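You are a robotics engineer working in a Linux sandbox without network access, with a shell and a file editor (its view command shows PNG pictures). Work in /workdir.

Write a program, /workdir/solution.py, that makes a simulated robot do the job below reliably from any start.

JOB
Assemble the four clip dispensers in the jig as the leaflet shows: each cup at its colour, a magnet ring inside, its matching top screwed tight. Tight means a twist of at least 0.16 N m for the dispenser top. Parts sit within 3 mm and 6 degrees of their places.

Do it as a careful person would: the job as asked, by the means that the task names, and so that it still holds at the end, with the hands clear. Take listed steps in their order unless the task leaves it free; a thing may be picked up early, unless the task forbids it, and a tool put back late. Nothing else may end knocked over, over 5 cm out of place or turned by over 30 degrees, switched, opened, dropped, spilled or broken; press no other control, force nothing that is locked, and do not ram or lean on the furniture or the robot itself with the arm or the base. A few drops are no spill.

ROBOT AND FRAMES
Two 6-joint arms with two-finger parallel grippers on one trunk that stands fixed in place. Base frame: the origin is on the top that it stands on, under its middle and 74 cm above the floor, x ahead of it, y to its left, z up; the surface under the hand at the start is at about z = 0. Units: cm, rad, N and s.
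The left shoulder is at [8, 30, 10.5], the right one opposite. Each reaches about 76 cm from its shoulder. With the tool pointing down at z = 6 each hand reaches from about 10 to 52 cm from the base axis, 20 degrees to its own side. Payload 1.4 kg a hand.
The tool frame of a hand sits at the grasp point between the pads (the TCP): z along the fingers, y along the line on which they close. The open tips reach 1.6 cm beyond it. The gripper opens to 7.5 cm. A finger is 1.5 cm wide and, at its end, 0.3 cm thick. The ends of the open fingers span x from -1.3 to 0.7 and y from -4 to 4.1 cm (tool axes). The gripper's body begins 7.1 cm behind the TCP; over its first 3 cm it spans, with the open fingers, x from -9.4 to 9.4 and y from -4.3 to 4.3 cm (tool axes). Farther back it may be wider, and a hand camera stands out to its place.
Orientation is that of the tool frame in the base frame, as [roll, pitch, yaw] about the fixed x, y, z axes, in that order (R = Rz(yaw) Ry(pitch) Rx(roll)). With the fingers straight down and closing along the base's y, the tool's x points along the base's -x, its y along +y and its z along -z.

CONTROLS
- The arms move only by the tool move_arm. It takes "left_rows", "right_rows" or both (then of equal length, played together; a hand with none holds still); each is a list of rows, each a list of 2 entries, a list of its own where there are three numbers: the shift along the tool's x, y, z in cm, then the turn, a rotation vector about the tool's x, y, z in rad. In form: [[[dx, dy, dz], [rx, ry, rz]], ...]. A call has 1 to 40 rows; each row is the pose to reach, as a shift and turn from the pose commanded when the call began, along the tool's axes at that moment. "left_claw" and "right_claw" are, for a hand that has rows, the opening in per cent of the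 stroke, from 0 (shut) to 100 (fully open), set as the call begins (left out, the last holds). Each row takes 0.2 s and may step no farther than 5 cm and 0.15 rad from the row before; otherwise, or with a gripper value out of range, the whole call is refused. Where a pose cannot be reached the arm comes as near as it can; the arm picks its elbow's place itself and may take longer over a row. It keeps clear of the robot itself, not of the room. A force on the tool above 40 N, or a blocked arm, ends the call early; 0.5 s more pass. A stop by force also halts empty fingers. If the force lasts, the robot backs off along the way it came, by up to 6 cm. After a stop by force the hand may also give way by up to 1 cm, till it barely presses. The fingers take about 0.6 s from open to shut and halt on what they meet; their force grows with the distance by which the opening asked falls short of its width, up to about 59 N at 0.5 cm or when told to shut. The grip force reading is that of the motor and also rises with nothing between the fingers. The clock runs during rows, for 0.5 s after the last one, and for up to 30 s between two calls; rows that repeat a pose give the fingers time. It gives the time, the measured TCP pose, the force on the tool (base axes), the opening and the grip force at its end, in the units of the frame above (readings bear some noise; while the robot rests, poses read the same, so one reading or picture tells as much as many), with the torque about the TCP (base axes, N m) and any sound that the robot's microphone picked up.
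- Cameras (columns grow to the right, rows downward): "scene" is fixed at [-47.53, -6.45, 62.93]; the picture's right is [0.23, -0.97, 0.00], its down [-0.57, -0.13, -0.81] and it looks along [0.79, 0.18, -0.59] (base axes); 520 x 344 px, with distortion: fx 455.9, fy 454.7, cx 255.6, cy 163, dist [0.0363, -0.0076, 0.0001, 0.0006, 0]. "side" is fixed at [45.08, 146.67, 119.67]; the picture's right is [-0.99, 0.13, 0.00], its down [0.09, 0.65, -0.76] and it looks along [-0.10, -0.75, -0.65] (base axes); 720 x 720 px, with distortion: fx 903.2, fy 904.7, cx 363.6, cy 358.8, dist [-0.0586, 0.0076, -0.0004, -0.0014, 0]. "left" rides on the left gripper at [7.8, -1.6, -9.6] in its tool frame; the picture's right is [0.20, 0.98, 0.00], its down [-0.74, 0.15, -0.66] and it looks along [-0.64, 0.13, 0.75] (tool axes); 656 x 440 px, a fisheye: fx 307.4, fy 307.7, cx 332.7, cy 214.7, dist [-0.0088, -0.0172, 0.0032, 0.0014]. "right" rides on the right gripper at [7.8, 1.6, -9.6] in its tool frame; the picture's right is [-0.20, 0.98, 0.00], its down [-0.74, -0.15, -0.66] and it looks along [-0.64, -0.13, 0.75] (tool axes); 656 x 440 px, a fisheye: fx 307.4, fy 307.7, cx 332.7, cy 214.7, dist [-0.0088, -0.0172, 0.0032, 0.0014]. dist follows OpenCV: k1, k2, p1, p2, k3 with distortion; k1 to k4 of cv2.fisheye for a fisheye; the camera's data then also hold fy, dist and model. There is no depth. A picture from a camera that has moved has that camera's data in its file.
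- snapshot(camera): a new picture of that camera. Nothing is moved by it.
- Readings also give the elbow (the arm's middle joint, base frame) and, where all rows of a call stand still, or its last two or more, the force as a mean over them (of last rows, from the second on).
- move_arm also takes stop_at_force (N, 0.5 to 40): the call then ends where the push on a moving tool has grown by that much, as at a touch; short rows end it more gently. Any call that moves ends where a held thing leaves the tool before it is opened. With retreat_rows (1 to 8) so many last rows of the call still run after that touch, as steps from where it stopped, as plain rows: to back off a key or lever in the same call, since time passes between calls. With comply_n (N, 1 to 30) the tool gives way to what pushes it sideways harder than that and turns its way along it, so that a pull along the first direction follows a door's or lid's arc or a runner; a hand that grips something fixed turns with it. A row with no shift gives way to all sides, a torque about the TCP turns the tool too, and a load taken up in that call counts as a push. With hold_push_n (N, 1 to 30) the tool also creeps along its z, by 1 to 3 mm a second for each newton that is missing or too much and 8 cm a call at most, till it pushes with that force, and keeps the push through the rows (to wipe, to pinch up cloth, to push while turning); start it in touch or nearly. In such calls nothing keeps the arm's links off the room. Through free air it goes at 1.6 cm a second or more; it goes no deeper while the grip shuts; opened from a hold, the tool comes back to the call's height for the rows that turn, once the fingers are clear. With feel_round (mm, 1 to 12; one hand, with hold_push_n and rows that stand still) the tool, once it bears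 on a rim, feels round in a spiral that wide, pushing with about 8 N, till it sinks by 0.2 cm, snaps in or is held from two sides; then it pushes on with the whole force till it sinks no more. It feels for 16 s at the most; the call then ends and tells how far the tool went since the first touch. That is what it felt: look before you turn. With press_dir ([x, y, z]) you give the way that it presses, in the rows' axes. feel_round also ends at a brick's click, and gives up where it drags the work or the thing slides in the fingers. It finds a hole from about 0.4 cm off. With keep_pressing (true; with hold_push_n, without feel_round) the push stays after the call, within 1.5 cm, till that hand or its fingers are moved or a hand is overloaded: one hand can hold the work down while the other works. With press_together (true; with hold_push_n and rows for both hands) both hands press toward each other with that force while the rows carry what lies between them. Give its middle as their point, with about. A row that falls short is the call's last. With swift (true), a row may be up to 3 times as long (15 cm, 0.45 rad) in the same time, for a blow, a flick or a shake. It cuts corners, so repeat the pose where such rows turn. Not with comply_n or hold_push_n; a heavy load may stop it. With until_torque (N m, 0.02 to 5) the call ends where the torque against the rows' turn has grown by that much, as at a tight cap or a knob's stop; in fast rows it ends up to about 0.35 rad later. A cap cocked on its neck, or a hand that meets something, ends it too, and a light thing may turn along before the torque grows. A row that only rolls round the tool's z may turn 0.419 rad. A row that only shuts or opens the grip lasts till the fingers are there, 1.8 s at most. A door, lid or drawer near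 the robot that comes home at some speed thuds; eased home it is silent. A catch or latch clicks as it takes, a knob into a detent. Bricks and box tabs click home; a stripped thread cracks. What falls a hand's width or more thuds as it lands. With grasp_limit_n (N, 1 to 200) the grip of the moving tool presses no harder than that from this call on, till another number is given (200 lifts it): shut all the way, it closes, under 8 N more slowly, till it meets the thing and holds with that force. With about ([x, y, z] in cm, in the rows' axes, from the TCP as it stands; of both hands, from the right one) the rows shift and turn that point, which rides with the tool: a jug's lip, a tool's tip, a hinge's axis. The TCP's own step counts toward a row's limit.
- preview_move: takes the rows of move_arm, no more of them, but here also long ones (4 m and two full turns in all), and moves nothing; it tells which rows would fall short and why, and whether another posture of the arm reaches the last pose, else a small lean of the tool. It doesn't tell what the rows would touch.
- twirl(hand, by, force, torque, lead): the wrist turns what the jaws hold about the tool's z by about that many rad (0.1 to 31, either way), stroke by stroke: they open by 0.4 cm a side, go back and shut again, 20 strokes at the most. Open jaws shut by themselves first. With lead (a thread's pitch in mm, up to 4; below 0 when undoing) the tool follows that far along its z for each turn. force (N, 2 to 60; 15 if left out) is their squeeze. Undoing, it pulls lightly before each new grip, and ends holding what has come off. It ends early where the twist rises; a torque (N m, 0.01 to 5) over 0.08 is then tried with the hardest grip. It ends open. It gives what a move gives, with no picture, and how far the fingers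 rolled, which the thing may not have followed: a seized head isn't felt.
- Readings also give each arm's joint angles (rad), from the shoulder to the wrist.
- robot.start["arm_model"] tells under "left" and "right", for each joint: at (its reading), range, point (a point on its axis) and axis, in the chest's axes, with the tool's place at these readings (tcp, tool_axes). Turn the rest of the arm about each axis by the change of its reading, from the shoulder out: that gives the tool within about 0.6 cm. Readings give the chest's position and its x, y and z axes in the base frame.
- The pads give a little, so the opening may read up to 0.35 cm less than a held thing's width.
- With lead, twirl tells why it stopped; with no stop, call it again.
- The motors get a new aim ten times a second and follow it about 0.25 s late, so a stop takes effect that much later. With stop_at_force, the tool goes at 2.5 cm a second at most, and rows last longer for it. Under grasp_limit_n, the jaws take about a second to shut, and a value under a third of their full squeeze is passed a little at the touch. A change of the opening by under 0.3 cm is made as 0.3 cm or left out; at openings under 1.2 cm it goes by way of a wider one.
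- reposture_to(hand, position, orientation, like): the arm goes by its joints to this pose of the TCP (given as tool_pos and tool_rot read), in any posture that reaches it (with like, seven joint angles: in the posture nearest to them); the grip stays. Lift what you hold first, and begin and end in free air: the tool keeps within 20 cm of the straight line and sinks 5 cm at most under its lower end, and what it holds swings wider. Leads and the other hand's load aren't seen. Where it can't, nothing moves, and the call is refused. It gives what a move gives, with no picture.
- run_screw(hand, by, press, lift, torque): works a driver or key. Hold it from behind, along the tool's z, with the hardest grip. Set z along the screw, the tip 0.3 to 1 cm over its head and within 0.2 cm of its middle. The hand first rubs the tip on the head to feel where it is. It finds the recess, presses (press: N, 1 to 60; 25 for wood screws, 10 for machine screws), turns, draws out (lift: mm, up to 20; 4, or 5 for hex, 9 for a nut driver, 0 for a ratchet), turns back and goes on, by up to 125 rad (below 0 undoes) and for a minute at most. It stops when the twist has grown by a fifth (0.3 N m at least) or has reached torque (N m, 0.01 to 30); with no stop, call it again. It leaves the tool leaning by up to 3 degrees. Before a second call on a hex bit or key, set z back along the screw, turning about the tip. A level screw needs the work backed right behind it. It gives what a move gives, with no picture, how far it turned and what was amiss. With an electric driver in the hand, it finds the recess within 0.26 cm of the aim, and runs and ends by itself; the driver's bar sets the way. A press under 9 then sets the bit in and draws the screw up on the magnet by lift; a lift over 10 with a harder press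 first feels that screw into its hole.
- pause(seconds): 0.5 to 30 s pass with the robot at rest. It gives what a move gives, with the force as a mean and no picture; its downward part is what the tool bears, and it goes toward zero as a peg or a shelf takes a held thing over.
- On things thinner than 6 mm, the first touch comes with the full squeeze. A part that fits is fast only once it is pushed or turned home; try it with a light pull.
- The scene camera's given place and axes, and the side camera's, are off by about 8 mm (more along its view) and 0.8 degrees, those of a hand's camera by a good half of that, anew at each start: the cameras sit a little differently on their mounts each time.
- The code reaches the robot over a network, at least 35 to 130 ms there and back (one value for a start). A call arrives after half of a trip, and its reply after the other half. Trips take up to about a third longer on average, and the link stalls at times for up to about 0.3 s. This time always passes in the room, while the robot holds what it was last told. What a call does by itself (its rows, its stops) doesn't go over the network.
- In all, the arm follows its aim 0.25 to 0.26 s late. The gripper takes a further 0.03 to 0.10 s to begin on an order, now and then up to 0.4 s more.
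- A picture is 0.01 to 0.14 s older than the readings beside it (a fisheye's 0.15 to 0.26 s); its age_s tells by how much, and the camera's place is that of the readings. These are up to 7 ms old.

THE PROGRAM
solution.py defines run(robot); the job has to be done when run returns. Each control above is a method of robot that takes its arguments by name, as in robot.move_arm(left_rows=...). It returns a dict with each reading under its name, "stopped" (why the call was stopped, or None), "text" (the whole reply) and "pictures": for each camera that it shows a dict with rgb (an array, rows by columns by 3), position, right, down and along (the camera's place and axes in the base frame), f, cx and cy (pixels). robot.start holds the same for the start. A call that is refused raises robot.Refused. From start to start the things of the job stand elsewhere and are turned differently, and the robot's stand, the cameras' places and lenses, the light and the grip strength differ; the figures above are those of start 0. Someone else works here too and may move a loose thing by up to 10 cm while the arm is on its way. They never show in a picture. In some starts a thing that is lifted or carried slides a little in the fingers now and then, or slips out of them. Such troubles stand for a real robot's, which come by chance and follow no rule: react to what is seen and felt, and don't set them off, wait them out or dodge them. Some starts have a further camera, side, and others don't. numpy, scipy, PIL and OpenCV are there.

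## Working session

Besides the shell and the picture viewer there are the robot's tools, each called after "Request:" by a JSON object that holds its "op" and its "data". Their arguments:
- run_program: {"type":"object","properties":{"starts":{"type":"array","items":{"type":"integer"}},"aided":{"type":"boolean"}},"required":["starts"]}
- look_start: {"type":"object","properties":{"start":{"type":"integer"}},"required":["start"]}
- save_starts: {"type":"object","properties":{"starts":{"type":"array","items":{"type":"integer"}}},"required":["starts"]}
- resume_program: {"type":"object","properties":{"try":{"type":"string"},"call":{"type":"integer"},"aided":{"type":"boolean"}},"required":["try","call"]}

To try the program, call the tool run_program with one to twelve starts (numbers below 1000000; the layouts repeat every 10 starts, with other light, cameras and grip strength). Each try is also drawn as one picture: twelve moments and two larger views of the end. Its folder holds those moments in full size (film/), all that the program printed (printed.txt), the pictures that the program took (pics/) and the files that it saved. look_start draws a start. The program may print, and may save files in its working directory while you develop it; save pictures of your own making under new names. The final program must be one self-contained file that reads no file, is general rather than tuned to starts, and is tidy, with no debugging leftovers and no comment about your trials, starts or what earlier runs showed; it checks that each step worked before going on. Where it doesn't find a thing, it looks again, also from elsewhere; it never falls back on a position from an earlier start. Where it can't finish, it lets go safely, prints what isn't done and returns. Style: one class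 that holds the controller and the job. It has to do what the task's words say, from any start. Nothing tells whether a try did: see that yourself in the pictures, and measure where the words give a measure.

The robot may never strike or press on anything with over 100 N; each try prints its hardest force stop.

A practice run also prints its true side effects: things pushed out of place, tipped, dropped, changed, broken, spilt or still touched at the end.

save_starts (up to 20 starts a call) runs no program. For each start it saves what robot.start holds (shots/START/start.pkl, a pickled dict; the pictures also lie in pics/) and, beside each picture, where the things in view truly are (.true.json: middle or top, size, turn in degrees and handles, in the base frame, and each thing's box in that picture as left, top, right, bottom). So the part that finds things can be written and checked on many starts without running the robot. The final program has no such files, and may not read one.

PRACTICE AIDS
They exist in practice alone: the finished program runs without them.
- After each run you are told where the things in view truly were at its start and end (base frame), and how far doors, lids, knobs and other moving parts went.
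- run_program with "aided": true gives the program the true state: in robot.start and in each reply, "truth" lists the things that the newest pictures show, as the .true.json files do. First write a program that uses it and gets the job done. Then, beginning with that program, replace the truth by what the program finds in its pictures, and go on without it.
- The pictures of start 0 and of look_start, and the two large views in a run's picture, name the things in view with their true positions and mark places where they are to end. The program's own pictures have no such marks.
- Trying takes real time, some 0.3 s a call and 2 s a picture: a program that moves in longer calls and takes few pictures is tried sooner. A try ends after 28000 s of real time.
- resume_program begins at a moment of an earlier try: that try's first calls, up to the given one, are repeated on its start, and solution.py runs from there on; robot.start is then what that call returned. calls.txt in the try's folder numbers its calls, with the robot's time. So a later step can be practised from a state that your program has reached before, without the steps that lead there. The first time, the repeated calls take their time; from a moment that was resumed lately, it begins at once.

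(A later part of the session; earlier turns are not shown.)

```bash
cd /workdir && cat src/b_ctrl.py | head -300
```

```text
class DispenserJob:
    """The controller of both arms, and the job."""

    def __init__(self, robot):
        self.robot = robot
        self.left, self.right = (self.new_hand(name) for name in ("left", "right"))
        self.jig = self.board = None
        self.order = COLOURS
        self.loose = []
        self.placed = {}
        self.done = set()
        self.tried = []
        self.missed_at = None
        self.trouble = "no step made progress"
        self.take_readings(robot.start)

    def new_hand(self, name):
        start = self.robot.start
        model, chest = start["arm_model"][name], frame_of(start["chest axes"], start["chest position"])
        axes = np.array(model["axis"])[JOINTS] @ chest[:3, :3].T
        hand = Record(name=name, axes=axes / norm(axes, axis=1, keepdims=True),
                      points=carried(chest, model["point"])[JOINTS],
                      tool=chest @ frame_of(model["tool_axes"], model["tcp"]),
                      reference=np.array(model["at"])[JOINTS], limits=np.array(model["range"])[JOINTS],
                      side=1 if name == "left" else -1, skew=np.eye(4), trusted=np.eye(4),
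                      held=None, ready=False)
        picture = start["pictures"][name]
        hand.mount = inv(hand.tool) @ frame_of([picture[key] for key in ("right", "down", "along")],
                                               picture["position"])
        return hand

    # ------------------------------------------------------------------------ motors

    def take_readings(self, reply):
        self.reply = reply
        for hand in (self.left, self.right):
            hand.angles = np.array(reply[hand.name + "_joint angles"])[JOINTS]
            hand.width = reply[hand.name + "_gripper_width"]

    def tool(self, hand):
        """Where the tool truly is, as far as the last picture tells."""
        return forward(hand, hand.angles, hand.skew)

    def anchor(self, hand):
        """Command the arm to where it stands, so that its command is known again."""
        hand.aim, hand.command = hand.angles.copy(), forward(hand, hand.angles)
        with suppress(self.robot.Refused):
            self.take_readings(self.robot.reposture_to(
                hand=hand.name, position=hand.command[:3, 3].tolist(),
                orientation=Rotation.from_matrix(hand.command[:3, :3]).as_euler("xyz").tolist(),
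                like=list(self.reply[hand.name + "_joint angles"])))

    def play(self, hand, aims, opening=None, **options):
        """Send the motors through these joint aims, a row each; False if until_torque ends it."""
        rows, last = [], hand.command
        aims = np.clip(aims, hand.limits[:, 0] + 0.005, hand.limits[:, 1] - 0.005)
        for aim in aims:
            goal = forward(hand, aim)
            step = difference(goal, last)
            count = int(max(norm(step[:3]) / 4.5, norm(step[3:]) / 0.135)) + 1
            rows += [nudged(last, step * (k + 1) / count) for k in range(count)]
            last = goal
        if opening is not None:
            options[hand.name + "_claw"] = float(np.clip(100 * opening / STROKE, 0, 100))
        for first in range(0, len(rows), 40):
            options[hand.name + "_rows"] = rows_to(rows[first:first + 40], hand.command)
            self.take_readings(self.robot.move_arm(**options))
            reason = self.reply["stopped"]
            if reason or "out of reach" in self.reply["text"]:
                trace('STOP', reason, '|', self.reply['text'][:250].replace('\n', ' '), self.reply[hand.name + '_ft_torque'], self.reply.get('sound'))  #D
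                self.anchor(hand)
                if "until_torque" in options and any(word in str(reason) for word in ("torque", "twist")):
                    return False
                raise Trouble(f"the {hand.name} arm was stopped: {reason or 'out of reach'}")
            hand.command = rows[first:first + 40][-1]
        hand.aim = aims[-1]
        return True

    def lead(self, hand, angles, way):
        """How far each aim has to run ahead for its joint to turn this way."""
        reach = norm(forward(hand, angles)[:2, 3] - hand.points[0, :2])
        back, ahead = LAG + reach * LAG_PER_REACH
        return np.where(way > 0, ahead, -back) * (way != 0)

    def follow(self, hand, path, relax=True, **options):
        """Lead the joints along a path of readings, each aim ahead by its joint's friction."""
        aims, lead, turned = [], np.zeros(6), hand.angles
        for angles in path:
            moving = abs(angles - turned) > 0.001
            lead = np.where(moving, self.lead(hand, angles, angles - turned), lead)
            turned = np.where(moving, angles, turned)
            aims.append(angles + lead)
        return self.play(hand, aims + [aims[-1]] * 2 + [path[-1]] * relax, **options)

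    def grip(self, hand, opening, **options):
        self.play(hand, [hand.aim], opening, **options)

    def trim(self, hand, steps):
        """Turn some joints a little and leave the others stuck in their friction."""
        way = np.sign(steps)
        ahead = np.maximum(way * (hand.aim - hand.angles), way * self.lead(hand, hand.angles, way))
        start = np.where(way, hand.angles + way * ahead, hand.aim)
        self.play(hand, [start + steps * share for share in (0.3, 0.7, 1, 1)])

    # ------------------------------------------------------------------------ ways

    def solve(self, hand, goal, seed):
        """The joint readings at which the tool is truly at the goal, and how far out of range they are."""
        if seed is None:
            bearing = self.bearing(hand, goal)
            seed = (-hand.side * bearing, 0.5, 1.4, 1.1, 1.57, hand.side * wrapped(yaw_of(goal) - bearing))
        angles = inverse(hand, goal, seed, hand.skew)
        if angles is None or angles[2] < 0.45:
            return None, 0.12
        return angles, 0.025 + max(*(hand.limits[:, 0] - angles), *(angles - hand.limits[:, 1]))

    def posture(self, hand, goal, seed=None):
        angles, excess = self.solve(hand, goal, seed)
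        return None if excess > 0 else angles

    def leaning(self, hand, goal, seed=None):
        """As posture, but with the fingers swung outward as far as the wrist's range asks."""
        bearing, lean = self.bearing(hand, goal), 0
        for _ in range(12):
            turn = lean * np.array([0, 0, 0, np.sin(bearing), -np.cos(bearing), 0])
            angles, excess = self.solve(hand, nudged(goal, turn), seed)
            if excess <= 0:
                return angles if lean < 0.5 else None
            lean += 0.003 + 0.4 * excess
        return None

    def bearing(self, hand, frame):
        return np.arctan2(*(frame[:3, 3] - hand.points[0])[1::-1])

    def line(self, hand, angles, goal, pace=3.0):
        """Postures along the straight way from these angles to the goal, or None."""
        start, path = forward(hand, angles, hand.skew), []
        step = difference(goal, start)
        for share in eased(max(norm(step[:3]), 30 * norm(step[3:])), pace):
            angles = self.leaning(hand, nudged(start, step * share), angles)
            if angles is None:
                return None
            path.append(angles)
        return path

    def swing(self, hand, start, end):
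        """Postures from start to end with the joints turning evenly and the height kept even."""
        first, last = (forward(hand, angles, hand.skew) for angles in (start, end))
        path = []
        for share in eased(max(apart(first, last), 30 * abs(end - start).max()), 3.0):
            angles = start + share * (end - start)
            tool = forward(hand, angles, hand.skew)
            tool[2, 3] = first[2, 3] + share * (last[2, 3] - first[2, 3])
            level = self.leaning(hand, tool, angles)
            path.append(angles if level is None else level)
        return path

    def hull(self, hand, angles, width):
        """Balls that fill the arm, the hand and its load: centres and radii."""
        tool, links = chain(hand, angles, hand.skew)
        elbow, wrist, motor = (carried(links[k], hand.points[k]) for k in (2, 3, 4))
        fine = np.vstack(finger_points(width))
        fine = np.vstack([fine, (fine[::2] + fine[1::2]) / 2])
        if hand.held:
            fine = np.vstack([fine, carried(hand.held.pose, hand.held.outline.points[::4])])
        centres = np.vstack([carried(tool, np.vstack([fine, BODY[:, :3], hand.mount[:3, 3]])),
                             motor, np.linspace(wrist, elbow, 5)])
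        return centres, np.r_[np.zeros(len(fine)), BODY[:, 3], 2.2, 4.5, np.full(5, 3.5)]

    def clearance(self, hand, angles, width, ignore=None):
        """The least distance from this posture to the room and to the parts that are not at ignore."""
        points, radii = self.hull(hand, angles, width)
        gaps = [points[:, 2] + 1.0 * (radii == 0), trunk_distance(points) - 1]
        gaps += [part_distance(part, points) for part in self.parts()
                 if ignore is None or apart(part.pose, ignore) > 1]
        if self.jig:
            gaps.append(jig_distance(self.jig.pose, points))
        if self.board is not None:
            gaps.append(board_distance(self.board, points) - 0.5)
        return (np.min(gaps, axis=0) - radii).min()

    def barred(self, hand, tool):
        """Whether the robot would refuse this pose as too near to its own body."""
        angles = self.posture(hand, tool)
        points, radii = self.hull(hand, angles, STROKE)
        if (trunk_distance(points) - radii).min() > 4.5:
            return False
        read = forward(hand, angles)
        way = [tool_pose((24, 12 * hand.side, 16), np.clip(yaw_of(read), -1.3, 1.3), WORK_TILT),
               backed(read, 5), raised(read, -0.7)]
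        return "robot's body" in self.robot.preview_move(**{hand.name + "_rows": rows_to(way, hand.command)})["text"]

    def lifted(self, hand, angles, height):
        """The posture drawn back along the fingers toward this height, as far as the arm reaches."""
        tool = forward(hand, angles, hand.skew)
        for distance in np.arange((tool[2, 3] - height) / tool[2, 2], 0.5, -1.5):
            higher = self.leaning(hand, backed(tool, distance), angles)
            if higher is not None:
                return higher
        return angles

    def routes(self, hand, end):
        """Ways to a posture, the lowest and most direct first."""
        # An empty hand passes over any part that may have been moved; a load is carried low.
        lowest = 2.8 + hand.held.pose[2, 3] if hand.held else 8.3
        for height, radius in product(lowest + np.array([0, 2, 4, 6, 8, 11, 15]), (None, 27)):
            up, over = (self.lifted(hand, angles, height) for angles in (hand.angles, end))
            stations = [up, over]
            if radius:
                for angles in (up, over):
                    tool = forward(hand, angles, hand.skew)
                    bearing = self.bearing(hand, tool)
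                    tool[:2, 3] = hand.points[0, :2] + radius * np.array([np.cos(bearing), np.sin(bearing)])
                    tool[2, 3] = max(height, tool[2, 3])
                    stations.insert(-1, self.leaning(hand, tool, angles))
            if any(station is None for station in stations):
                continue
            legs = [self.swing(hand, *pair) for pair in zip(stations, stations[1:])]
            if up is not hand.angles:
                legs.insert(0, self.line(hand, hand.angles, forward(hand, up, hand.skew)))
            if over is not end:
                legs.append(self.line(hand, over, forward(hand, end, hand.skew)))
            if all(legs):
                yield sum(legs, [])

    def travel(self, hand, goal, opening=None):
        """Take the tool to the goal by a way that keeps clear of everything."""
        end = self.leaning(hand, goal)
        if end is None or self.clearance(hand, end, hand.width) < -0.5:
            raise Trouble(f"the {hand.name} arm does not reach")
        width = max(hand.width, opening or 0)
        best, least = None, 1.2
        for path in self.routes(hand, end):
            room = np.array([self.clearance(hand, angles, width) for angles in path])
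            places = np.array([forward(hand, angles, hand.skew)[:3, 3] for angles in path])
            wanted = np.minimum(*(room[k] - 0.2 + 0.25 * norm(places - places[k], axis=1) for k in (0, -1)))
            shortfall = (np.minimum(wanted, 2.0) - room).max()
            if shortfall < least:
                best, least = path, shortfall
            if shortfall <= 0:
                break
        if best is None:
            raise Trouble(f"the {hand.name} arm has no free way")
        trace('travel', hand.name, goal[:3, 3], len(best), 'short', least, 'zmax', max(forward(hand, a)[2, 3] for a in best))  #D
        self.follow(hand, best, opening=opening)

    def resting(self, hand):
        return not hand.held and norm(self.tool(hand)[:3, 3] - RESTS[hand.name][0]) < 4

    def park(self, hand):
        """Take an arm to its rest, where it is out of the other's way."""
        if not self.resting(hand):
            self.travel(hand, tool_pose(*RESTS[hand.name]), None if hand.held else STROKE)

    def make_way_for(self, hand):
        self.park(self.right if hand is self.left else self.left)

    def move(self, hand, goal, pace=2.0, **options):
        path = self.line(hand, hand.angles, goal, pace)
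        if path is None:
            raise Trouble(f"the {hand.name} arm does not reach")
        self.follow(hand, path, **options)

    # ------------------------------------------------------------------------ looking

    def parts(self):
        return self.loose + list(self.placed.values())

    def nearby(self, view):
        """The parts near the camera that no top hides."""
        camera = (view.tool @ view.mount)[:3, 3]
        parts = self.loose + [part for (kind, slot), part in self.placed.items()
                              if kind == "top" or ("top", slot) not in self.placed]
        return [part for part in parts if norm(part.pose[:3, 3] - camera) < 30]

    def snapshot(self, hand):
        picture = self.robot.snapshot(camera=hand.name)["pictures"][hand.name]
        return Record(picture=picture, angles=hand.angles.copy(), width=hand.width)

    def prepare(self, hand, view):
        view.masks, view.slopes = tints_of(view.picture["rgb"])
        view.hidden = hidden_mask(view.picture, hand.mount, view.width)
        view.mount, view.tool = hand.mount, forward(hand, view.angles, hand.skew)
        return view

    def adopt(self, hand, view, tool):
        """Take a fitted tool pose as the truth about this arm's readings."""
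        read, links = chain(hand, view.angles, np.eye(4))
        view.tool, hand.skew = tool, inv(links[5]) @ tool @ inv(read) @ links[5]

    def calibrate_mount(self, hand, views):
        """Shift the camera on the hand so that the fingertips appear where they are seen."""
        pictures = [self.robot.start["pictures"][hand.name]] + [view.picture for view in views]
        lines = sight_lines(pictures[0], hand.mount, find_fingertips(pictures))
        span = STROKE + 2 * FINGERTIP[1]
        depths = np.linalg.lstsq(np.c_[-lines[0], lines[1]], (0, span, 0), rcond=None)[0]
        position = np.array([FINGERTIP[0], 0, FINGERTIP[2]]) - depths @ lines / 2
        trace('mount', position)  #D
```

```bash
cd /workdir && cat src/b_ctrl.py | tail -n +301
```

```text
        if norm(position - hand.mount[:3, 3]) > 2.5:
            return False
        hand.mount[:3, 3] = position
        return True

    def locate_jig(self, hand, view):
        """Find the jig by its labels and, from it, how far off this arm's readings are."""
        labels = find_labels(view)
        if labels is None:
            return False
        order, pixels = zip(*labels)
        places = on_level(view.picture, view.tool @ view.mount, pixels, PLATE_TOP)
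        along = places[0] - places[-1]
        seen = upright(*places.mean(axis=0)[:2], 0, np.arctan2(along[1], along[0])) @ pose((0, -LABEL_Y, 0))
        jig = Record(outline=jig_outline(order), doubt=np.array([3, 3, 1e-3, 1e-4, 1e-4, 0.2]))
        doubt = np.array([0.1, 0.1, 0.5, 0.05, 0.05, 0.005])
        spots = [(x, LABEL_Y, PLATE_TOP) for x in POCKETS]

        def gaps(steps):
            frame, tool = nudged(seen, steps[6:] * jig.doubt), nudged(view.tool, steps[:6] * doubt)
            return np.r_[(project(view.picture, tool @ view.mount, carried(frame, spots)) - pixels).ravel(), steps]

        steps = least_squares(gaps, np.zeros(12)).x
        jig.pose = nudged(seen, steps[6:] * jig.doubt)
        rough = altered(view, tool=nudged(view.tool, steps[:6] * doubt))
        tool = fit_outlines(rough, [jig], doubt, (9, 6, 4, 2.5, 2.5))
        if jig.match < 0.55:
            return False
        self.order = order
        self.jig = altered(jig, pose=upright(*jig.pose[:2, 3], 0, yaw_of(jig.pose)), doubt=FIXED)
        self.adopt(hand, view, tool)
        hand.trusted = hand.skew
        return True

    def relocate(self, hand, view):
        """Find how far off an arm's readings are by trying many tilts against the known things."""
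        trials = []
        for turn in product((-0.12, -0.06, 0, 0.06, 0.12), (-0.12, -0.06, 0, 0.06, 0.12), [0]):
            rough = altered(view, tool=view.tool @ view.mount @ pose(turn=turn) @ inv(view.mount))
            bodies = [self.exposed(rough, body) for body in [self.jig] + self.nearby(view)]
            tool = fit_outlines(rough, bodies, LOST, (14, 9, 5, 3, 2.5), view.tool)
            trials.append((sum(body.hits for body in bodies), bodies[0], tool))
        _, jig, tool = max(trials, key=lambda trial: trial[0])
        trace('relocate', jig.hits, jig.match, difference(tool, view.tool) * DEG, sorted(t[0] for t in trials)[-8:])  #D
        if jig.hits < 60 or jig.match < 0.7:
            return False
        self.adopt(hand, view, tool)
        hand.trusted = hand.skew
        return True

    def square_up(self, hand, views):
        """Shift and turn the jig so that the hand's places, as seen from it, agree with the readings."""
        seen, read = (np.array([tool[:2, 3] @ (1, 1j) for tool in tools]) for tools in
                      ([view.tool for view in views], [forward(hand, view.angles) for view in views]))
        turn = np.angle(np.vdot(seen - seen.mean(), read - read.mean()))
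        shift = read.mean() - seen.mean() * np.exp(1j * turn)
        change = upright(shift.real, shift.imag, 0, turn)
        self.jig.pose = change @ self.jig.pose
        return change

    def exposed(self, view, body):
        """The body with those samples of its outline that neither the jig nor another part hides."""
        points = carried(body.pose, body.outline.points)
        lines = (view.tool @ view.mount)[:3, 3] - points
        lines /= norm(lines, axis=1, keepdims=True)
        probes = np.concatenate([points + lines * distance for distance in (0.6, 1, 1.5, 2.2, 3.2, 4.5, 6, 8)])
        gaps = [jig_distance(self.jig.pose, probes)]
        gaps += [part_distance(part, probes) for part in self.parts() if apart(part.pose, body.pose) > 1]
        return altered(body, outline=portion(body.outline, np.reshape(gaps, (-1, len(points))).min(axis=0) > 0.15))

    def register(self, hand, view):
        """Fit the camera to the jig and to the known parts together; they follow the fit.

        Only a good view of the jig changes what the next fit expects, so errors do not add up.
        """
        parts = self.nearby(view)
        jig, *trials = (self.exposed(view, body) for body in [self.jig] + parts)
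        expected = forward(hand, view.angles, hand.trusted)
        self.adopt(hand, view, fit_outlines(view, [jig] + trials, DRIFT, (14, 9, 5, 3, 2.5), expected))
        view.jig = jig
        if jig.hits > 80 and jig.match > 0.75:
            hand.trusted = hand.skew
        for part in self.parts():
            part.seen = False
        for part, trial in zip(parts, trials):
            part.seen = trial.match > 0.45 and trial.hits > 14
            part.stat = f"{trial.hits}/{trial.match:.2f}"  #D
            if trial.share > 0.3 and trial.visible > 20:
                part.trust = trial.match
            if trial.share > 0.3 and part.seen:
                part.pose = trial.pose

    def watch_load(self, hand, view):
        """Measure how the held part sits in the fingers, and mask it for the other fits."""
        load, trials = hand.held, []
        if not self.spans(hand, load):
            raise Trouble(f"the {load.kind} has left the fingers")
        for slide in np.arange(0, 3, 0.6):
            trials.append(altered(load, pose=pose(-slide * view.tool[2, :3] * (1, 0, 1)) @ load.pose, doubt=IN_HAND))
            fit_outlines(altered(view, tool=np.eye(4)), trials[-1:], FIXED, (16, 10, 6, 4, 2.5, 2.5))
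            if trials[-1].match > 0.65:
                break
        best = max(trials, key=lambda trial: trial.hits)
        trace('  load', best.hits, best.match, difference(best.pose, load.pose) * DEG, len(trials))  #D
        load.seen = best.match > 0.55
        if load.seen:
            # Distance is poorly seen, so it may change only as much as the part has moved in the picture.
            step, ray = (best.pose[:3, 3] - start[:3, 3] for start in (load.pose, hand.mount))
            ray /= norm(ray)
            limit = 1.5 * max(norm(np.cross(step, ray)) - 0.05, 0)
            load.pose = pose(ray * (np.clip(step @ ray, -limit, limit) - step @ ray)) @ best.pose
        view.hidden = covered(view.hidden, view.picture, view.mount, [carried(load.pose, load.outline.points)])

    def look(self, hand):
        view = self.prepare(hand, self.snapshot(hand))
        if hand.held:
            self.watch_load(hand, view)
        before = view.tool  #D
        self.register(hand, view)
        if view.jig.visible > 80 and view.jig.match < 0.7 and self.relocate(hand, view):
            self.register(hand, view)
        trace('  look', f'{view.jig.hits}/{view.jig.match:.2f}', " ".join([p.kind[0] + p.tint[0] + p.stat for p in self.parts() if p.seen][:3]), difference(view.tool, before) * DEG)  #D
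        if hand.held: trace('     held', hand.held.pose[:3, 3], vs_truth(self, view.tool @ hand.held.pose, hand.held.kind))  #D
        return view

    def in_sight(self, view, point):
        """Whether nothing known stands between the camera and a part around this point."""
        line = np.linspace(point, (view.tool @ view.mount)[:3, 3], 50)
        gaps = [board_distance(self.board, line) - 0.5, jig_distance(self.jig.pose, line)]
        return np.min(gaps + [part_distance(part, line) for part in self.parts()
                              if apart(part.pose, pose(point)) > 2.5]) > 0

    def detect(self, view, kind, tint):
        """All parts of this kind and tint that stand on the table in this view, the surest first."""
        camera = view.tool @ view.mount
        found = []
        for x, y in candidates(view, kind, tint, camera[:2, 3] + 12 * camera[:2, 2], 26):
            if jig_distance(self.jig.pose, [(x, y, 0)]) < 0 or not self.in_sight(view, (x, y, HEIGHT[kind])):
                continue
            trials = [new_part(kind, tint, upright(x, y, 0, yaw))
                      for yaw in (np.arange(4) * np.pi / 8 if kind == "cup" else [0])]
            for trial in trials:
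                fit_outlines(view, [trial], FIXED, (5, 3, 2.5))
            best = max(trials, key=lambda trial: trial.hits)
            if best.match > 0.55 and best.share > 0.5 and best.hits > 20:
                found.append(altered(best, trust=best.match, doubt=0.3 * best.doubt))
        found.sort(key=lambda part: -part.hits)
        return [part for index, part in enumerate(found)
                if all(apart(part.pose, other.pose) > 2.5 for other in found[:index])]

    def unplaced(self, kind, tint):
        """How many parts of this kind and tint have to lie on the table."""
        away = list(self.placed.values()) + [hand.held for hand in (self.left, self.right) if hand.held]
        return (4 if kind == "ring" else 1) - sum((part.kind, part.tint) == (kind, tint) for part in away)

    def lying(self, kind, tint):
        return [part for part in self.loose if (part.kind, part.tint) == (kind, tint)]

    def forget(self, part):
        self.loose = [other for other in self.loose if other is not part]

    def scan(self, view):
        """Search a view for loose parts. A part at a new place replaces the least trusted record."""
        for kind, tint in PARTS:
            count = self.unplaced(kind, tint)
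            for part in self.detect(view, kind, tint)[:count] if count else []:
                known = self.lying(kind, tint)
                same = [other for other in known if apart(other.pose, part.pose) < 2.5]
                if not same: trace('  new', kind, tint, part.pose[:2, 3], deg(yaw_of(part.pose)), part.hits, part.match, [(k.pose[:2, 3].round().tolist(), round(k.trust, 2)) for k in known if len(known) >= count])  #D
                if same or len(known) >= count:
                    old = min(same or known, key=lambda other: other.trust + other.seen)
                    if part.trust < old.trust - 0.1 and (old.seen or not same):
                        continue
                    self.forget(old)
                self.loose.append(part)

    def survey(self):
        """Look round with the left hand for the jig, the leaflet and the parts."""
        hand, views = self.left, []
        for index, lookout in enumerate(LOOKOUTS["left"]):
            if self.jig and index > 3:
                break
            self.travel(hand, tool_pose(*lookout), STROKE)
            views.append(self.snapshot(hand))
            if index > 0 and not self.jig and self.calibrate_mount(hand, views):
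                if any(self.locate_jig(hand, self.prepare(hand, view)) for view in views):
                    for view in views:
                        self.register(hand, self.prepare(hand, view))
                    self.board = find_board(views, self.jig.pose)[0]
        if not self.jig:
            raise Trouble("the jig is not to be seen")
        for view in views:
            self.register(hand, self.prepare(hand, view))
        change = self.square_up(hand, [view for view in views if view.jig.hits > 100])
        for view in sorted(views, key=lambda view: view.jig.hits):
            self.adopt(hand, view, change @ view.tool)
        self.board, score = find_board(views, self.jig.pose)
        trace('jig', self.jig.pose[:2, 3], deg(yaw_of(self.jig.pose)), [v.jig.hits for v in views], 'board', self.board[:2, 3], deg(yaw_of(self.board)), score)  #D
        for view in views:
            self.scan(view)
        hand.trusted, hand.ready = hand.skew, True

    def enlist_right(self):
        """Calibrate the right hand against the jig, and look at its side of the table."""
        hand, views = self.right, []
        self.make_way_for(hand)
        for lookout in LOOKOUTS["right"]:
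            self.travel(hand, tool_pose(*lookout), STROKE)
            views.append(self.snapshot(hand))
            if len(views) > 2 and self.calibrate_mount(hand, views):
                hand.ready = self.relocate(hand, self.prepare(hand, views[-1]))
            if hand.ready:
                for view in reversed(views):
                    self.register(hand, self.prepare(hand, view))
                    self.scan(view)
                return

    def search(self, kind, tints):
        """Look round till a loose part of this kind is seen, first where one went missing."""
        places = [(hand, tool_pose(*lookout)) for hand in (self.left, self.right) if hand.ready
                  for lookout in LOOKOUTS[hand.name]]
        if self.missed_at is not None:
            hand = self.right if self.right.ready and self.missed_at[1, 3] < -8 else self.left
            places.sort(key=lambda place: apart(place[1] @ pose((-5, 0, 0)), self.missed_at))
            places[:0] = [(hand, tool_pose(carried(upright(*self.missed_at[:2, 3], 13, yaw), (-6, 0, 0)), yaw))
                          for yaw in self.bearing(hand, self.missed_at) + np.array([0, -0.9, 0.9])]
        for hand, place in places:
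            with suppress(Trouble):
                self.make_way_for(hand)
                self.travel(hand, place, STROKE)
                self.scan(self.look(hand))
            if any(self.lying(kind, tint) for tint in tints):
                return
        raise Trouble(f"a {kind} is nowhere to be seen")
```

```bash
cd /workdir && cat src/c_job.py | head -270
```

```text
    # ------------------------------------------------------------------------ fine motion

    def correction(self, hand, goal, joints, twist):
        """Turns of these joints alone that best take the tool to the goal, and the error left."""
        tool, jacobian = jacobian_of(hand, hand.angles, hand.skew)
        error, steps = difference(goal, tool), np.zeros(6)
        weights = np.array([1, 1, 1, 1, 1, twist])
        steps[joints] = np.linalg.lstsq(jacobian[:, joints] * weights[:, None], error * weights, rcond=None)[0]
        return steps, error - jacobian @ steps

    def hover(self, hand, goal, gap):
        """The pose from which the shoulder alone lowers the tool by gap into the goal."""
        angles = self.posture(hand, goal, hand.angles)
        if angles is None:
            raise Trouble(f"the {hand.name} arm does not reach")
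        angles[SHOULDER] += gap / jacobian_of(hand, angles, hand.skew)[1][2, SHOULDER]
        return forward(hand, angles, hand.skew)

    def line_up(self, hand, sight, gap, tolerance):
        """Come to hover gap over the pose that sight() measures, and trim with the wrist."""
        goal = sight()
        for attempt in range(10):
            steps, rest = self.correction(hand, goal, [SHOULDER] + WRIST, 3)
            miss = self.correction(hand, goal, [SHOULDER], 0)[1]
            height = self.tool(hand)[2, 3] - goal[2, 3]
            trace(' line_up', attempt, 'miss', miss * DEG, 'h', height, 'rest tilt', deg(norm(rest[3:5])), deg(steps))  #D
            if norm(rest[3:5]) > 0.035 or norm(miss[:2]) > 0.9 or not 0.3 * gap < height < gap + 0.5:
                self.move(hand, self.hover(hand, goal, gap), 1.0)
            elif norm(miss[:2]) > tolerance * (1 + attempt / 8) or abs(miss[5]) > 0.02:
                steps[SHOULDER] = 0
                self.trim(hand, np.where(abs(steps) > 0.0015, steps, 0))
            else:
                return goal
            goal = sight()
        raise Trouble(f"the {hand.name} hand does not line up")

    def sink(self, hand, height, relax=True):
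        """Lower the tool to this height by the shoulder alone."""
        tool, jacobian = jacobian_of(hand, hand.angles, hand.skew)
        step = np.eye(6)[SHOULDER] * (height - tool[2, 3]) / jacobian[2, SHOULDER]
        self.follow(hand, [hand.angles + share * step for share in eased(abs(height - tool[2, 3]), 0.4)], relax)

    # ------------------------------------------------------------------------ picking

    def grasp_pose(self, part, yaw, tilt):
        """The tool's pose for taking a part, at the yaw nearest to this one that its shape allows."""
        if part.kind == "cup":
            yaw += wrapped(yaw_of(part.pose) - yaw, np.pi / 2)
        x, z = PAD_POINT[part.kind]
        return tool_pose(carried(part.pose, GRIP_HEIGHT[part.kind] * UP), yaw, tilt) @ pose((-x, 0, -z))

    def room_at(self, hand, tool, width, ignore):
        """The clearance at a pose and on the way down to it; -inf where the arm does not reach."""
        room, angles = np.inf, None
        for distance in (0, 2, 5):
            angles = (self.leaning if distance > 2 else self.posture)(hand, backed(tool, distance), angles)
            if angles is None:
                return -np.inf
            room = min(room, self.clearance(hand, angles, width, ignore))
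        return room

    def grasps(self, hand, part, tilts):
        """Ways to take a part, each with a cost for its tilt and twist, a relay and like ones that failed."""
        bearing = self.bearing(hand, part.pose)
        twists = np.radians(np.arange(-105, 106, 15))
        if part.kind == "cup":
            twists = wrapped(yaw_of(part.pose) - bearing, np.pi / 2) + np.radians([-90, 0, 90])
        for twist, tilt in product(twists, tilts):
            tool = self.grasp_pose(part, bearing + twist, tilt)
            gaps = [difference(tool, other) for name, other in self.tried if name == hand.name]
            cost = (3 * abs(tilt - WORK_TILT) + 0.5 * abs(twist)
                    + RELAY_COST * (hand.name == "right" or tilt != WORK_TILT)
                    + sum(np.exp(-(norm(gap[:3]) / 3) ** 2 - (norm(gap[3:]) / 0.4) ** 2) for gap in gaps))
            yield Record(hand=hand, part=part, tool=tool, yaw=bearing + twist, tilt=tilt, cost=cost)

    def best_grasp(self, hands, parts, tilts):
        """The grasp that has the most room at the least cost, or None."""
        best = None
        for grasp in sorted((grasp for pair in product(hands, parts) for grasp in self.grasps(*pair, tilts)),
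                            key=lambda grasp: grasp.cost):
            if best and best.cost <= grasp.cost:
                break
            grasp.room = self.room_at(grasp.hand, grasp.tool, open_for(grasp.part), grasp.part.pose)
            grasp.cost += 4 * max(1.2 - grasp.room, 0)
            if grasp.room > 0.1 and not (best and best.cost <= grasp.cost):
                grasp.cost += 5 * self.barred(grasp.hand, grasp.tool)
                best = best if best and best.cost <= grasp.cost else grasp
        return best

    def close_on(self, hand, part, yaw, tilt):
        """With the open fingers around a part: line them up, lower them and shut them."""
        def sight():
            self.look(hand)
            if not part.seen:
                raise Trouble(f"the {part.kind} is not between the fingers")
            return self.grasp_pose(part, yaw, tilt)

        goal = self.line_up(hand, sight, 0.8, 0.3 if part.kind == "cup" else 0.17)
        for _ in range(3):
            self.sink(hand, goal[2, 3])
            goal = sight()
            trace(' at grasp', difference(goal, self.tool(hand)) * DEG)  #D
            if abs(self.tool(hand)[2, 3] - goal[2, 3]) < (0.4 if part.kind == "cup" else 0.2):
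                break
        self.shut(hand, part)

    def shut(self, hand, part):
        """Grip the part; returns its pose in the tool's frame."""
        self.grip(hand, 0, grasp_limit_n=GRIP_FORCE[part.kind])
        trace(' closed', hand.width, self.reply[hand.name + '_gripper_force'])  #D
        if not self.spans(hand, part):
            raise Trouble(f"the fingers missed the {part.kind}")

    def spans(self, hand, part):
        return abs(hand.width - 2 * RADIUS[part.kind] + 0.1) < 0.45

    def seat_in_hand(self, hand, part):
        """The pose in the tool's frame of a part that the fingers have just centred."""
        tool = self.tool(hand)
        seat = inv(tool) @ upright(*part.pose[:3, 3], yaw_of(tool))
        seat[1, 3] = 0
        return seat

    def take_up(self, hand, part):
        """Lift the gripped part a little and see how it sits."""
        self.forget(part)
        hand.held = new_part(part.kind, part.tint, self.seat_in_hand(hand, part))
        self.move(hand, raised(self.tool(hand), 1.5))
        self.look(hand)

    def pick(self, parts):
        """Take that one of these parts from the table which is easiest to take."""
        grasp = self.best_grasp([hand for hand in (self.left, self.right) if hand.ready], parts, RELAY_TILTS)
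        if grasp is None:
            self.missed_at = parts[0].pose
            self.forget(parts[0])
            raise Trouble(f"no {parts[0].kind} can be reached")
        hand, part, yaw, tilt = grasp.hand, grasp.part, grasp.yaw, grasp.tilt
        trace('PICK', hand.name, part.kind, part.tint, part.pose[:2, 3], 'yaw', deg(grasp.yaw), 'tilt', deg(grasp.tilt), 'room', grasp.room, 'cost', grasp.cost)  #D
        self.missed_at = part.pose
        self.tried.append((hand.name, grasp.tool))
        self.make_way_for(hand)
        self.travel(hand, backed(grasp.tool, 5), open_for(part))
        self.scan(self.look(hand))
        found = [other for other in self.lying(part.kind, part.tint) if other.seen and apart(other.pose, part.pose) < 2]
        if not found:
            self.forget(part)
            raise Trouble(f"the {part.kind} is no longer where it was")
        part = found[0]
        goal = self.grasp_pose(part, yaw, tilt)
        if self.room_at(hand, goal, open_for(part), part.pose) < min(grasp.room, 0.8) - 0.4:
            raise Trouble(f"something is in the way of the {part.kind}")
        self.move(hand, self.hover(hand, goal, 0.8))
        self.close_on(hand, part, yaw, tilt)
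        self.take_up(hand, part)
        self.tried.clear()

    def let_go(self, hand):
        """Open the fingers a little and draw them back; returns the part, at its pose."""
        part, tool = hand.held, self.tool(hand)
        self.grip(hand, open_for(part))
        part.pose, hand.held = tool @ part.pose, None
        self.move(hand, backed(self.tool(hand), 4.5))
        return part

    # ------------------------------------------------------------------------ setting down

    def free_spot(self, hand):
        """A near place on the table where the held part can be left for the working grasp."""
        part, here = hand.held, self.tool(hand) @ hand.held.pose
        places = carried(self.jig.pose, [(x, y, 0) for x in range(-32, 31, 2) for y in range(-8, 23, 2)])
        room = np.min([part_distance(other, places) for other in self.parts()]
                      + [jig_distance(self.jig.pose, places), board_distance(self.board, places),
                         trunk_distance(places) - 4], axis=0)
        handy = abs(norm(places[:, :2] - self.left.points[0, :2], axis=1) - 31) < 11
        order = np.argsort(norm(places - here[:3, 3], axis=1) + 6 * np.maximum(6.5 - room, 0))
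        best, least = None, np.inf
        for place, twist in product(places[order[((room > 3.5) & handy)[order]]],
                                    (0, wrapped(yaw_of(here) - self.bearing(hand, here)))):
            spot = upright(*place, self.bearing(hand, pose(place)) + twist)
            gap = self.room_at(hand, raised(spot, 0.5) @ inv(part.pose), open_for(part), None)
            if gap > 0 and 4 * (1 - gap) < least:
                grasp = self.best_grasp([altered(self.left, held=None)], [altered(part, pose=spot)], [WORK_TILT])
                if grasp and grasp.cost + 4 * max(1 - gap, 0) < least:
                    best, least = spot, grasp.cost + 4 * max(1 - gap, 0)
            if least < 0.8:
                break
        if best is None:
            raise Trouble(f"there is no free place for the {part.kind}")
        return best

    def set_down(self, hand):
        """Stand the held part on the table, where the left hand can take it as it should."""
        spot = self.free_spot(hand)
        trace('SET DOWN', spot[:2, 3], deg(yaw_of(spot)))  #D
        self.travel(hand, raised(spot, 1.5) @ inv(hand.held.pose))
        self.look(hand)
        self.move(hand, raised(spot, -0.25) @ inv(hand.held.pose), 0.5)
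        trace(' down', difference(self.tool(hand) @ hand.held.pose, spot) * DEG)  #D
        part = self.let_go(hand)
        self.loose.append(new_part(part.kind, part.tint, upright(*part.pose[:2, 3], 0, yaw_of(part.pose))))
        self.look(hand)

    def suits_jig(self, hand):
        """Whether the held part sits in the fingers as its assembly needs."""
        part = hand.held
        due = inv(self.grasp_pose(altered(part, pose=np.eye(4)), 0, WORK_TILT))
        middle = GRIP_HEIGHT[part.kind] * UP
        across, _, depth = carried(part.pose, middle) - carried(due, middle)
        tilt = np.arccos(np.clip(part.pose[:3, 2] @ due[:3, 2], -1, 1))
        if abs(across) > 0.3 or abs(depth) > 0.3 or tilt > 0.06: trace(' suits', across, depth, deg(tilt))  #D
        return (hand is self.left and part.seen and tilt < 0.1
                and abs(across) < 0.8 and abs(depth) < DEPTH_PLAY[part.kind])

    # ------------------------------------------------------------------------ assembling

    def pocket(self, slot):
        return self.jig.pose @ upright(POCKETS[slot], 0, POCKET_FLOOR, -np.pi / 2)

    def over_cup(self, slot, height, yaw):
        return upright(*self.placed["cup", slot].pose[:2, 3], POCKET_FLOOR + height, yaw)

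    def bring_over(self, hand, seat, height, twists):
        """Carry the held part over its seat, at the first twist that leaves the arm room; returns its yaw."""
        def cost(index):
            angles = self.posture(hand, seat @ upright(0, 0, height, twists[index]) @ inv(hand.held.pose))
            return np.inf if angles is None else index + 4 * max(1.5 - self.clearance(hand, angles, hand.width), 0)

        twist = twists[min(range(len(twists)), key=cost)]
        trace('OVER', hand.held.kind, hand.held.tint, deg(twist))  #D
        self.travel(hand, seat @ upright(0, 0, height, twist) @ inv(hand.held.pose))
        return yaw_of(seat) + twist

    def lower_into(self, hand, entry, depth, tolerance, relax=True):
        """Line the held part up with the pose that entry() gives, and lower it by depth."""
        def sight():
            if self.look(hand).jig.match < 0.6:
                raise Trouble("the jig is not seen clearly")
            if not self.suits_jig(hand):
                raise Trouble(f"the {hand.held.kind} has slid in the fingers")
            return raised(entry(), -0.1) @ inv(hand.held.pose)

        goal = self.line_up(hand, sight, 0.65, tolerance)
        self.sink(hand, goal[2, 3] - depth, relax)

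    def load_height(self, hand):
        """How high above the pockets' floors the held part's underside is seen."""
        self.look(hand)
        trace(' load at', (self.tool(hand) @ hand.held.pose)[:3, 3], deg(lean_of(self.tool(hand) @ hand.held.pose)), self.reply[hand.name + '_wrist_force'])  #D
        return (self.tool(hand) @ hand.held.pose)[2, 3] - POCKET_FLOOR

    def insert_cup(self, hand):
        slot, depth = self.order.index(hand.held.tint), POCKET_RIM - POCKET_FLOOR
        yaw = self.bring_over(hand, self.pocket(slot), depth + 2, np.radians([0, 90, -90]))
        seat = upright(*self.pocket(slot)[:3, 3], yaw)
        self.lower_into(hand, lambda: raised(seat, depth), depth + 0.1, 0.08)
        hand.held.outline = neck_outline(hand.held.tint)
        if self.load_height(hand) > 0.55:
            raise Trouble("the cup rests on the pocket's rim")
        cup = self.placed["cup", slot] = altered(self.let_go(hand), pose=seat, doubt=IN_POCKET)
        self.look(hand)
        trace(' placed', cup.seen, cup.stat, difference(cup.pose, seat) * DEG)  #D
        if not cup.seen or apart(cup.pose, seat) > 0.3:
            del self.placed["cup", slot]
            raise Trouble("the cup does not stand in its pocket")
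        self.done.add(("cup", slot))

    def insert_ring(self, hand, slot):
        mouth = self.over_cup(slot, MOUTH, yaw_of(self.pocket(slot)))
```

```bash
cd /workdir && cat src/c_job.py | tail -n +271; cat src/dev.py src/full.py src/quick.py
```

```text
        yaw = self.bring_over(hand, mouth, 2.2, np.radians([0, -25, 25, -50, 50]))
        self.lower_into(hand, lambda: self.over_cup(slot, MOUTH, yaw), MOUTH - RING_SEAT + 0.15, 0.07)
        if self.load_height(hand) > MOUTH - 0.05:
            raise Trouble("the ring rests on the cup's rim")
        self.let_go(hand)
        self.placed["ring", slot] = altered(new_part("ring", "black", self.over_cup(slot, RING_SEAT, 0)),
                                            outline=eye_outline(30), doubt=ON_CUP)
        self.check_ring(hand, slot)

    def check_ring(self, hand, slot):
        """See that the ring lies level in the cup's mouth."""
        cup, ring = self.placed["cup", slot], self.placed["ring", slot]
        cup.outline = band_outline(cup.tint)
        view = self.look(hand)
        trial = altered(ring, pose=self.over_cup(slot, RING_SEAT, 0), doubt=ON_CUP + (0, 0, 0, 0.2, 0.2, 0))
        fit_outlines(view, [trial], FIXED, (8, 5, 3, 2.5))
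        trace(' ring', trial.hits, trial.match, difference(trial.pose, self.over_cup(slot, RING_SEAT, 0)) * DEG)  #D
        if trial.match < 0.5:
            del self.placed["ring", slot]
            cup.outline = neck_outline(cup.tint)
            raise Trouble("the ring is not in the cup")
        if lean_of(trial.pose) > 0.05:
            ring.pose = upright(*trial.pose[:2, 3], POCKET_FLOOR + MOUTH - 0.25)
            raise Trouble("the ring lies askew")
        self.done.add(("ring", slot))

    def reach_for(self, hand, part, yaw):
        """Bring the open fingers around a part that lies on a cup, and shut them."""
        self.travel(hand, backed(self.grasp_pose(part, yaw, WORK_TILT), 4), open_for(part))
        self.look(hand)
        self.move(hand, self.hover(hand, self.grasp_pose(part, yaw, WORK_TILT), 0.8))
        self.close_on(hand, part, yaw, WORK_TILT)

    def lift_ring(self, hand, slot):
        """Take a ring that lies askew from its cup again."""
        cup = self.placed["cup", slot]
        self.reach_for(hand, self.placed["ring", slot], yaw_of(self.pocket(slot)))
        cup.outline = neck_outline(cup.tint)
        self.take_up(hand, self.placed.pop(("ring", slot)))

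    # ------------------------------------------------------------------------ screwing

    def seat_top(self, hand):
        slot = self.order.index(hand.held.tint)
        mouth = self.over_cup(slot, MOUTH, yaw_of(self.pocket(slot)))
        yaw = self.bring_over(hand, mouth, 2.6, np.radians([35, 15, -5, -25, -45]))
        self.lower_into(hand, lambda: self.over_cup(slot, MOUTH + 0.3, yaw), 1.5, 0.07, relax=False)
        if self.load_height(hand) > TOP_LOOSE + 0.3:
            raise Trouble("the top rests on the cup's rim")
        seat, hand.held = hand.held.pose, None
        self.placed["top", slot] = altered(new_part("top", self.order[slot], self.over_cup(slot, TOP_LOOSE, yaw)),
                                           doubt=ON_CUP, turned=0.0)
        self.screw(hand, slot, seat)

    def orbit(self, hand, start, centre, way, brisk=np.inf):
        """Postures that turn the tool from start about the vertical through centre, and their whole turn.

        They go as far as there is room, and slowly beyond the turn brisk.
        """
        def posture(turn, seed):
            return self.leaning(hand, pose(centre[:3, 3], turn * UP) @ pose(-centre[:3, 3]) @ start, seed)

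        angles, span = hand.angles, 0.0
        while span < 4:
            angles = posture(way * (span + 0.06), angles)
            if angles is None or way * angles[5] > ROLL_RANGE or self.clearance(hand, angles, hand.width, centre) < 1:
                break
            span += 0.06
        path, brisk = [hand.angles], np.clip(brisk, 0, span)
        for turn in np.r_[brisk * eased(brisk, 0.11), np.arange(brisk, span, 0.035)]:
            path.append(posture(way * turn, path[-1]))
        return path[1:], span

    def stroke(self, hand, slot, seat):
        """Turn the gripped top on as far as the wrist goes; True if it has met resistance."""
        top, yaw = self.placed["top", slot], yaw_of(self.tool(hand))
        pressed = self.over_cup(slot, top.pose[2, 3] - POCKET_FLOOR - PRESS, yaw_of(self.tool(hand) @ seat))
        path, span = self.orbit(hand, pressed @ inv(seat), pressed, -1, BRISK_TURN - top.turned)
        free = self.follow(hand, path, False, until_torque=SEAT_TORQUE)
        top.turned += (yaw - yaw_of(self.tool(hand)) + 1) % (2 * np.pi) - 1
        top.pose[2, 3] = POCKET_FLOOR + max(TOP_LOOSE - 0.064 * top.turned, TOP_TIGHT)
        trace(' stroke', deg(span), 'turned', deg(top.turned), free, 'T', self.reply['left_ft_torque'], self.reply['left_wrist_force'], hand.width, vs_truth(self, top.pose, 'top'))  #D
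        return not free

    def tighten(self, hand, slot, seat):
        """Wind the command on beyond the seated top; True once the twist is well above what is asked."""
        here = self.tool(hand) @ seat
        for turn in np.arange(0.07, 0.25, 0.02):
            goal = self.over_cup(slot, here[2, 3] - POCKET_FLOOR - PRESS / 2, yaw_of(here) - turn)
            angles = self.leaning(hand, goal @ inv(seat), hand.angles)
            if angles is None:
                break
            self.play(hand, [(hand.aim + angles) / 2, angles, angles])
            trace(' tighten', deg(turn), deg(wrapped(yaw_of(here) - yaw_of(self.tool(hand) @ seat))), self.reply['left_ft_torque'], self.reply.get('sound'))  #D
            if self.reply[hand.name + "_ft_torque"][2] > TIGHT_TORQUE:
                return True
        return False

    def regrip(self, hand, slot):
        """Turn the open fingers back around the top and grip it anew; returns its pose in the tool's frame."""
        top = self.placed["top", slot]
        top.pose = self.over_cup(slot, top.pose[2, 3] - POCKET_FLOOR, 0)
        start = self.grasp_pose(top, yaw_of(self.tool(hand)), WORK_TILT)
        path, span = self.orbit(hand, start, top.pose, 1)
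        self.follow(hand, path)
        yaw = yaw_of(start) + span
        for attempt in range(4):
            self.look(hand)
            if not top.seen:
                raise Trouble("the top is not between the fingers")
            goal = self.grasp_pose(top, yaw, WORK_TILT)
            error = difference(goal, self.tool(hand))
            trace(' regrip', top.stat, top.pose[:3, 3] - self.over_cup(slot, 0, 0)[:3, 3], error * DEG, vs_truth(self, top.pose, 'top'))  #D
            if abs(error[2]) > 0.35 or norm(error[3:5]) > 0.05:
                self.move(hand, goal, 1.0)
            elif norm(error[:2]) > 0.25:
                self.trim(hand, self.correction(hand, goal, WRIST, 3)[0])
            else:
                break
        self.shut(hand, top)
        return self.seat_in_hand(hand, top)

    def screw(self, hand, slot, seat):
        """Screw the gripped top down stroke by stroke, tighten it and leave it."""
        top, tight = self.placed["top", slot], False
        for _ in range(8):
            tight = self.stroke(hand, slot, seat) and self.tighten(hand, slot, seat)
            self.play(hand, [hand.angles] * 2)
            self.grip(hand, open_for(top))
            if tight or top.turned > MOST_TURN:
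                break
            seat = self.regrip(hand, slot)
        self.move(hand, backed(self.tool(hand), 4))
        self.look(hand)
        trace(' top', tight, deg(top.turned), top.seen, top.stat, top.pose[:3, 3] - self.over_cup(slot, 0, 0)[:3, 3], vs_truth(self, top.pose, 'top'))  #D
        if not tight or top.turned < LEAST_TURN:
            raise Trouble("the top does not screw down")
        self.done.add(("top", slot))

    def resume_top(self, hand, slot):
        """Grip a top that is on its cup but not yet tight, and go on screwing."""
        top = self.placed["top", slot]
        self.reach_for(hand, top, yaw_of(self.pocket(slot)) + 0.5)
        self.screw(hand, slot, self.seat_in_hand(hand, top))

    # ------------------------------------------------------------------------ the job

    def open_steps(self):
        """What is left to do as (kind, slot), in the leaflet's order."""
        return [step for step in product(("cup", "ring", "top"), range(4)) if step not in self.done]

    def advance(self):
        """Take the one next action that the state of the work calls for."""
        hand, kind = self.left, self.open_steps()[0][0]
        slots = [slot for other, slot in self.open_steps() if other == kind]
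        begun = [slot for slot in slots if (kind, slot) in self.placed]
        tints = ["black"] + [self.order[slot] for slot in slots]
        parts = [part for part in self.loose if part.kind == kind and part.tint in tints]
        if self.right.held:
            self.set_down(self.right)
        elif hand.held and not (hand.held.kind == kind and self.suits_jig(hand)):
            self.set_down(hand)
        elif hand.held and kind == "cup":
            self.insert_cup(hand)
        elif hand.held and kind == "ring":
            self.insert_ring(hand, slots[0])
        elif hand.held:
            self.seat_top(hand)
        elif begun:
            self.make_way_for(hand)
            (self.lift_ring if kind == "ring" else self.resume_top)(hand, begun[0])
        elif parts:
            self.pick(parts)
        else:
            self.search(kind, tints)

    def recover(self, hand):
        """After a trouble, find out whether the load is still there and draw back from the work."""
        self.anchor(hand)
        if hand.held and not self.spans(hand, hand.held):
            self.missed_at, hand.held = self.tool(hand), None
        if hand.held:
            hand.held.outline = part_outline(hand.held.kind, hand.held.tint)
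            away = raised(self.tool(hand), 2)
        else:
            self.grip(hand, max(hand.width, 6.4))
            away = backed(self.tool(hand), 4)
        if self.tool(hand)[2, 3] < 6 or self.clearance(hand, hand.angles, hand.width) < 1.5:
            self.move(hand, away)
            self.anchor(hand)
        self.scan(self.look(hand))

    def attempt(self, action):
        """Run an action; if it fails, bring each arm that is at work into a known state."""
        try:
            action()
        except (Trouble, self.robot.Refused) as trouble:
            trace('TROUBLE', trouble)  #D
            self.trouble = str(trouble)
            for hand in (self.right, self.left):
                if hand.ready and not self.resting(hand):
                    with suppress(Trouble, self.robot.Refused):
                        self.recover(hand)

    def work(self):
        patience = PATIENCE
        while self.open_steps() and patience:
            mark(self)  #D
            count = len(self.done)
            self.attempt(self.advance)
            patience = PATIENCE if len(self.done) > count else patience - 1

    def leave(self):
        """Put down whatever is still held and take both hands clear."""
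        for hand in (self.right, self.left):
            for _ in range(3):
                if hand.held:
                    self.attempt(lambda: self.set_down(hand))
            self.attempt(lambda: self.park(hand))

    def run(self):
        for hand in (self.left, self.right):
            self.anchor(hand)
        self.attempt(self.survey)
        if self.left.ready:
            self.attempt(self.enlist_right)
            self.work()
        self.leave()
        trace('END', self.open_steps())  #D
        if self.open_steps():
            print(f"Stopped because {self.trouble}. Not done:",
                  ", ".join(f"the {self.order[slot]} dispenser's {kind}" for kind, slot in self.open_steps()))
        else:
            print("All four dispensers are assembled.")

import pickle, time, traceback
from scipy.spatial.distance import cdist
np.set_printoptions(suppress=True, linewidth=250, precision=2)
deg=np.degrees; DEG=np.array([1,1,1,57.3,57.3,57.3]); REC=[None]; TR=[]
def trace(*a):
    r=REC[0]; line=' '.join([str(r.n if r else '')]+[f'{x:.2f}' if isinstance(x,(float,np.floating)) else str(x) for x in a])
    TR.append(line)
    if r is None: print(line)
class Recorder:
    def __init__(s, robot):
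        s._r=robot; s.start=robot.start; s.Refused=robot.Refused; s.log=[('start',{},dict(robot.start))]; s.n=0; s.truth=robot.start.get('truth'); REC[0]=s; s.states={}; TR.clear()
    def __getattr__(s, name):
        def call(**kw):
            t0=time.time(); r=getattr(s._r,name)(**kw); s.n+=1; d=dict(r); d['real']=time.time()-t0
            if name=='preview_move': trace('  preview',r['text'][:60])
            if d.get('pictures'): d['pictures']={k:{**p,'rgb':cv2.imencode('.jpg',p['rgb'],[cv2.IMWRITE_JPEG_QUALITY,95,cv2.IMWRITE_JPEG_SAMPLING_FACTOR,cv2.IMWRITE_JPEG_SAMPLING_FACTOR_444])[1]} for k,p in d['pictures'].items()}
            s.log.append((name,kw,d))
            if name=='snapshot': s.truth=r.get('truth')
            return r
        return call
    def mark(s,job):
        s.states[s.n]=pickle.dumps({k:v for k,v in vars(job).items() if k!='robot'}); trace('MARK')
    def save(s):
        pickle.dump(s.log,open('log.pkl','wb')); pickle.dump(s.states,open('states.pkl','wb')); open('trace.txt','w').write('\n'.join(TR)+'\n')
def restored(rec,run,n):
    j=DispenserJob.__new__(DispenserJob); vars(j).update(pickle.loads(pickle.load(open(f'/workdir/runs/{run}/states.pkl','rb'))[n])); j.robot=rec; rec.n=n
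    rec.log[0]=('start',{'n0':n},pickle.load(open(f'/workdir/runs/{run}/log.pkl','rb'))[0][2]); rec.start=rec.log[0][2]
    return fresh(j)
def fresh(j):
    if hasattr(j.jig.outline,'faces'): return j
    j.jig.outline=jig_outline(j.order)
    for p in j.loose+[h.held for h in (j.left,j.right) if h.held]: p.outline=part_outline(p.kind,p.tint); p.trust=0.8
    for (k,s),p in j.placed.items(): p.trust=0.8; p.outline={'cup':band_outline(p.tint) if ('ring',s) in j.placed else neck_outline(p.tint),'ring':eye_outline(30),'top':part_outline('top',p.tint)}[k]
    for h in (j.left,j.right): h.trusted=h.skew
    j.tried=[]
    return j
def tr(rec,*names):
    if rec.truth: trace('   TRUTH',[(t['name'].split()[-1],t['centre'],t.get('yaw'),t.get('tilt')) for t in rec.truth if 'centre' in t and any(n in t['name'] for n in names) and t['centre'][2]>3.2])
def vs_truth(j,frame,kind):
    r=REC[0]
    if r is None or not r.truth: return ''
    T=upright(36.77,9.89,0,np.radians(45))@inv(j.jig.pose); c=carried(T@frame,(0,0,{'cup':2.9,'ring':.5,'top':1.0}[kind]))
    t=min((t for t in r.truth if kind in t['name']),key=lambda t:norm(c-t['centre']),default=None)
    return '' if t is None else f"true-est {np.array(t['centre'])-c} tilt {t['tilt']}"
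def mark(j):
    r=REC[0]
    if r is not None and hasattr(r,'mark'):
        r.mark(j); trace('t',j.reply['t'])
        if r.truth: trace('   TRUTH',' '.join(f"{t['name'].split()[-1][0]}{t['centre']}/{t.get('tilt')}".replace(' ','') for t in r.truth if 'centre' in t and any(n in t['name'] for n in ('dispenser cup','magnet ring','dispenser top')) and (t['centre'][2]>3.2 or t.get('tilt',0)>3)))
def run(robot):
    rec=Recorder(robot); t0=time.time(); j=DispenserJob(rec)
    try:
        j.run()
    except Exception:
        trace(traceback.format_exc()[-700:]); print(traceback.format_exc()[-300:])
    finally:
        trace('real',time.time()-t0,'cpu',time.process_time(),'sim',j.reply['t']); rec.save()
class Quick(DispenserJob):
    def open_steps(self):
        cups=[s for k,s in self.done if k=='cup']
        return [st for st in super().open_steps() if not cups or st[1] in cups]
def run(robot):
    rec=Recorder(robot); t0=time.time(); j=Quick(rec)
    try:
        j.run()
    except Exception:
        trace(traceback.format_exc()[-700:]); print(traceback.format_exc()[-300:])
    finally:
        trace('real',time.time()-t0,'cpu',time.process_time(),'sim',j.reply['t']); rec.save()
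```

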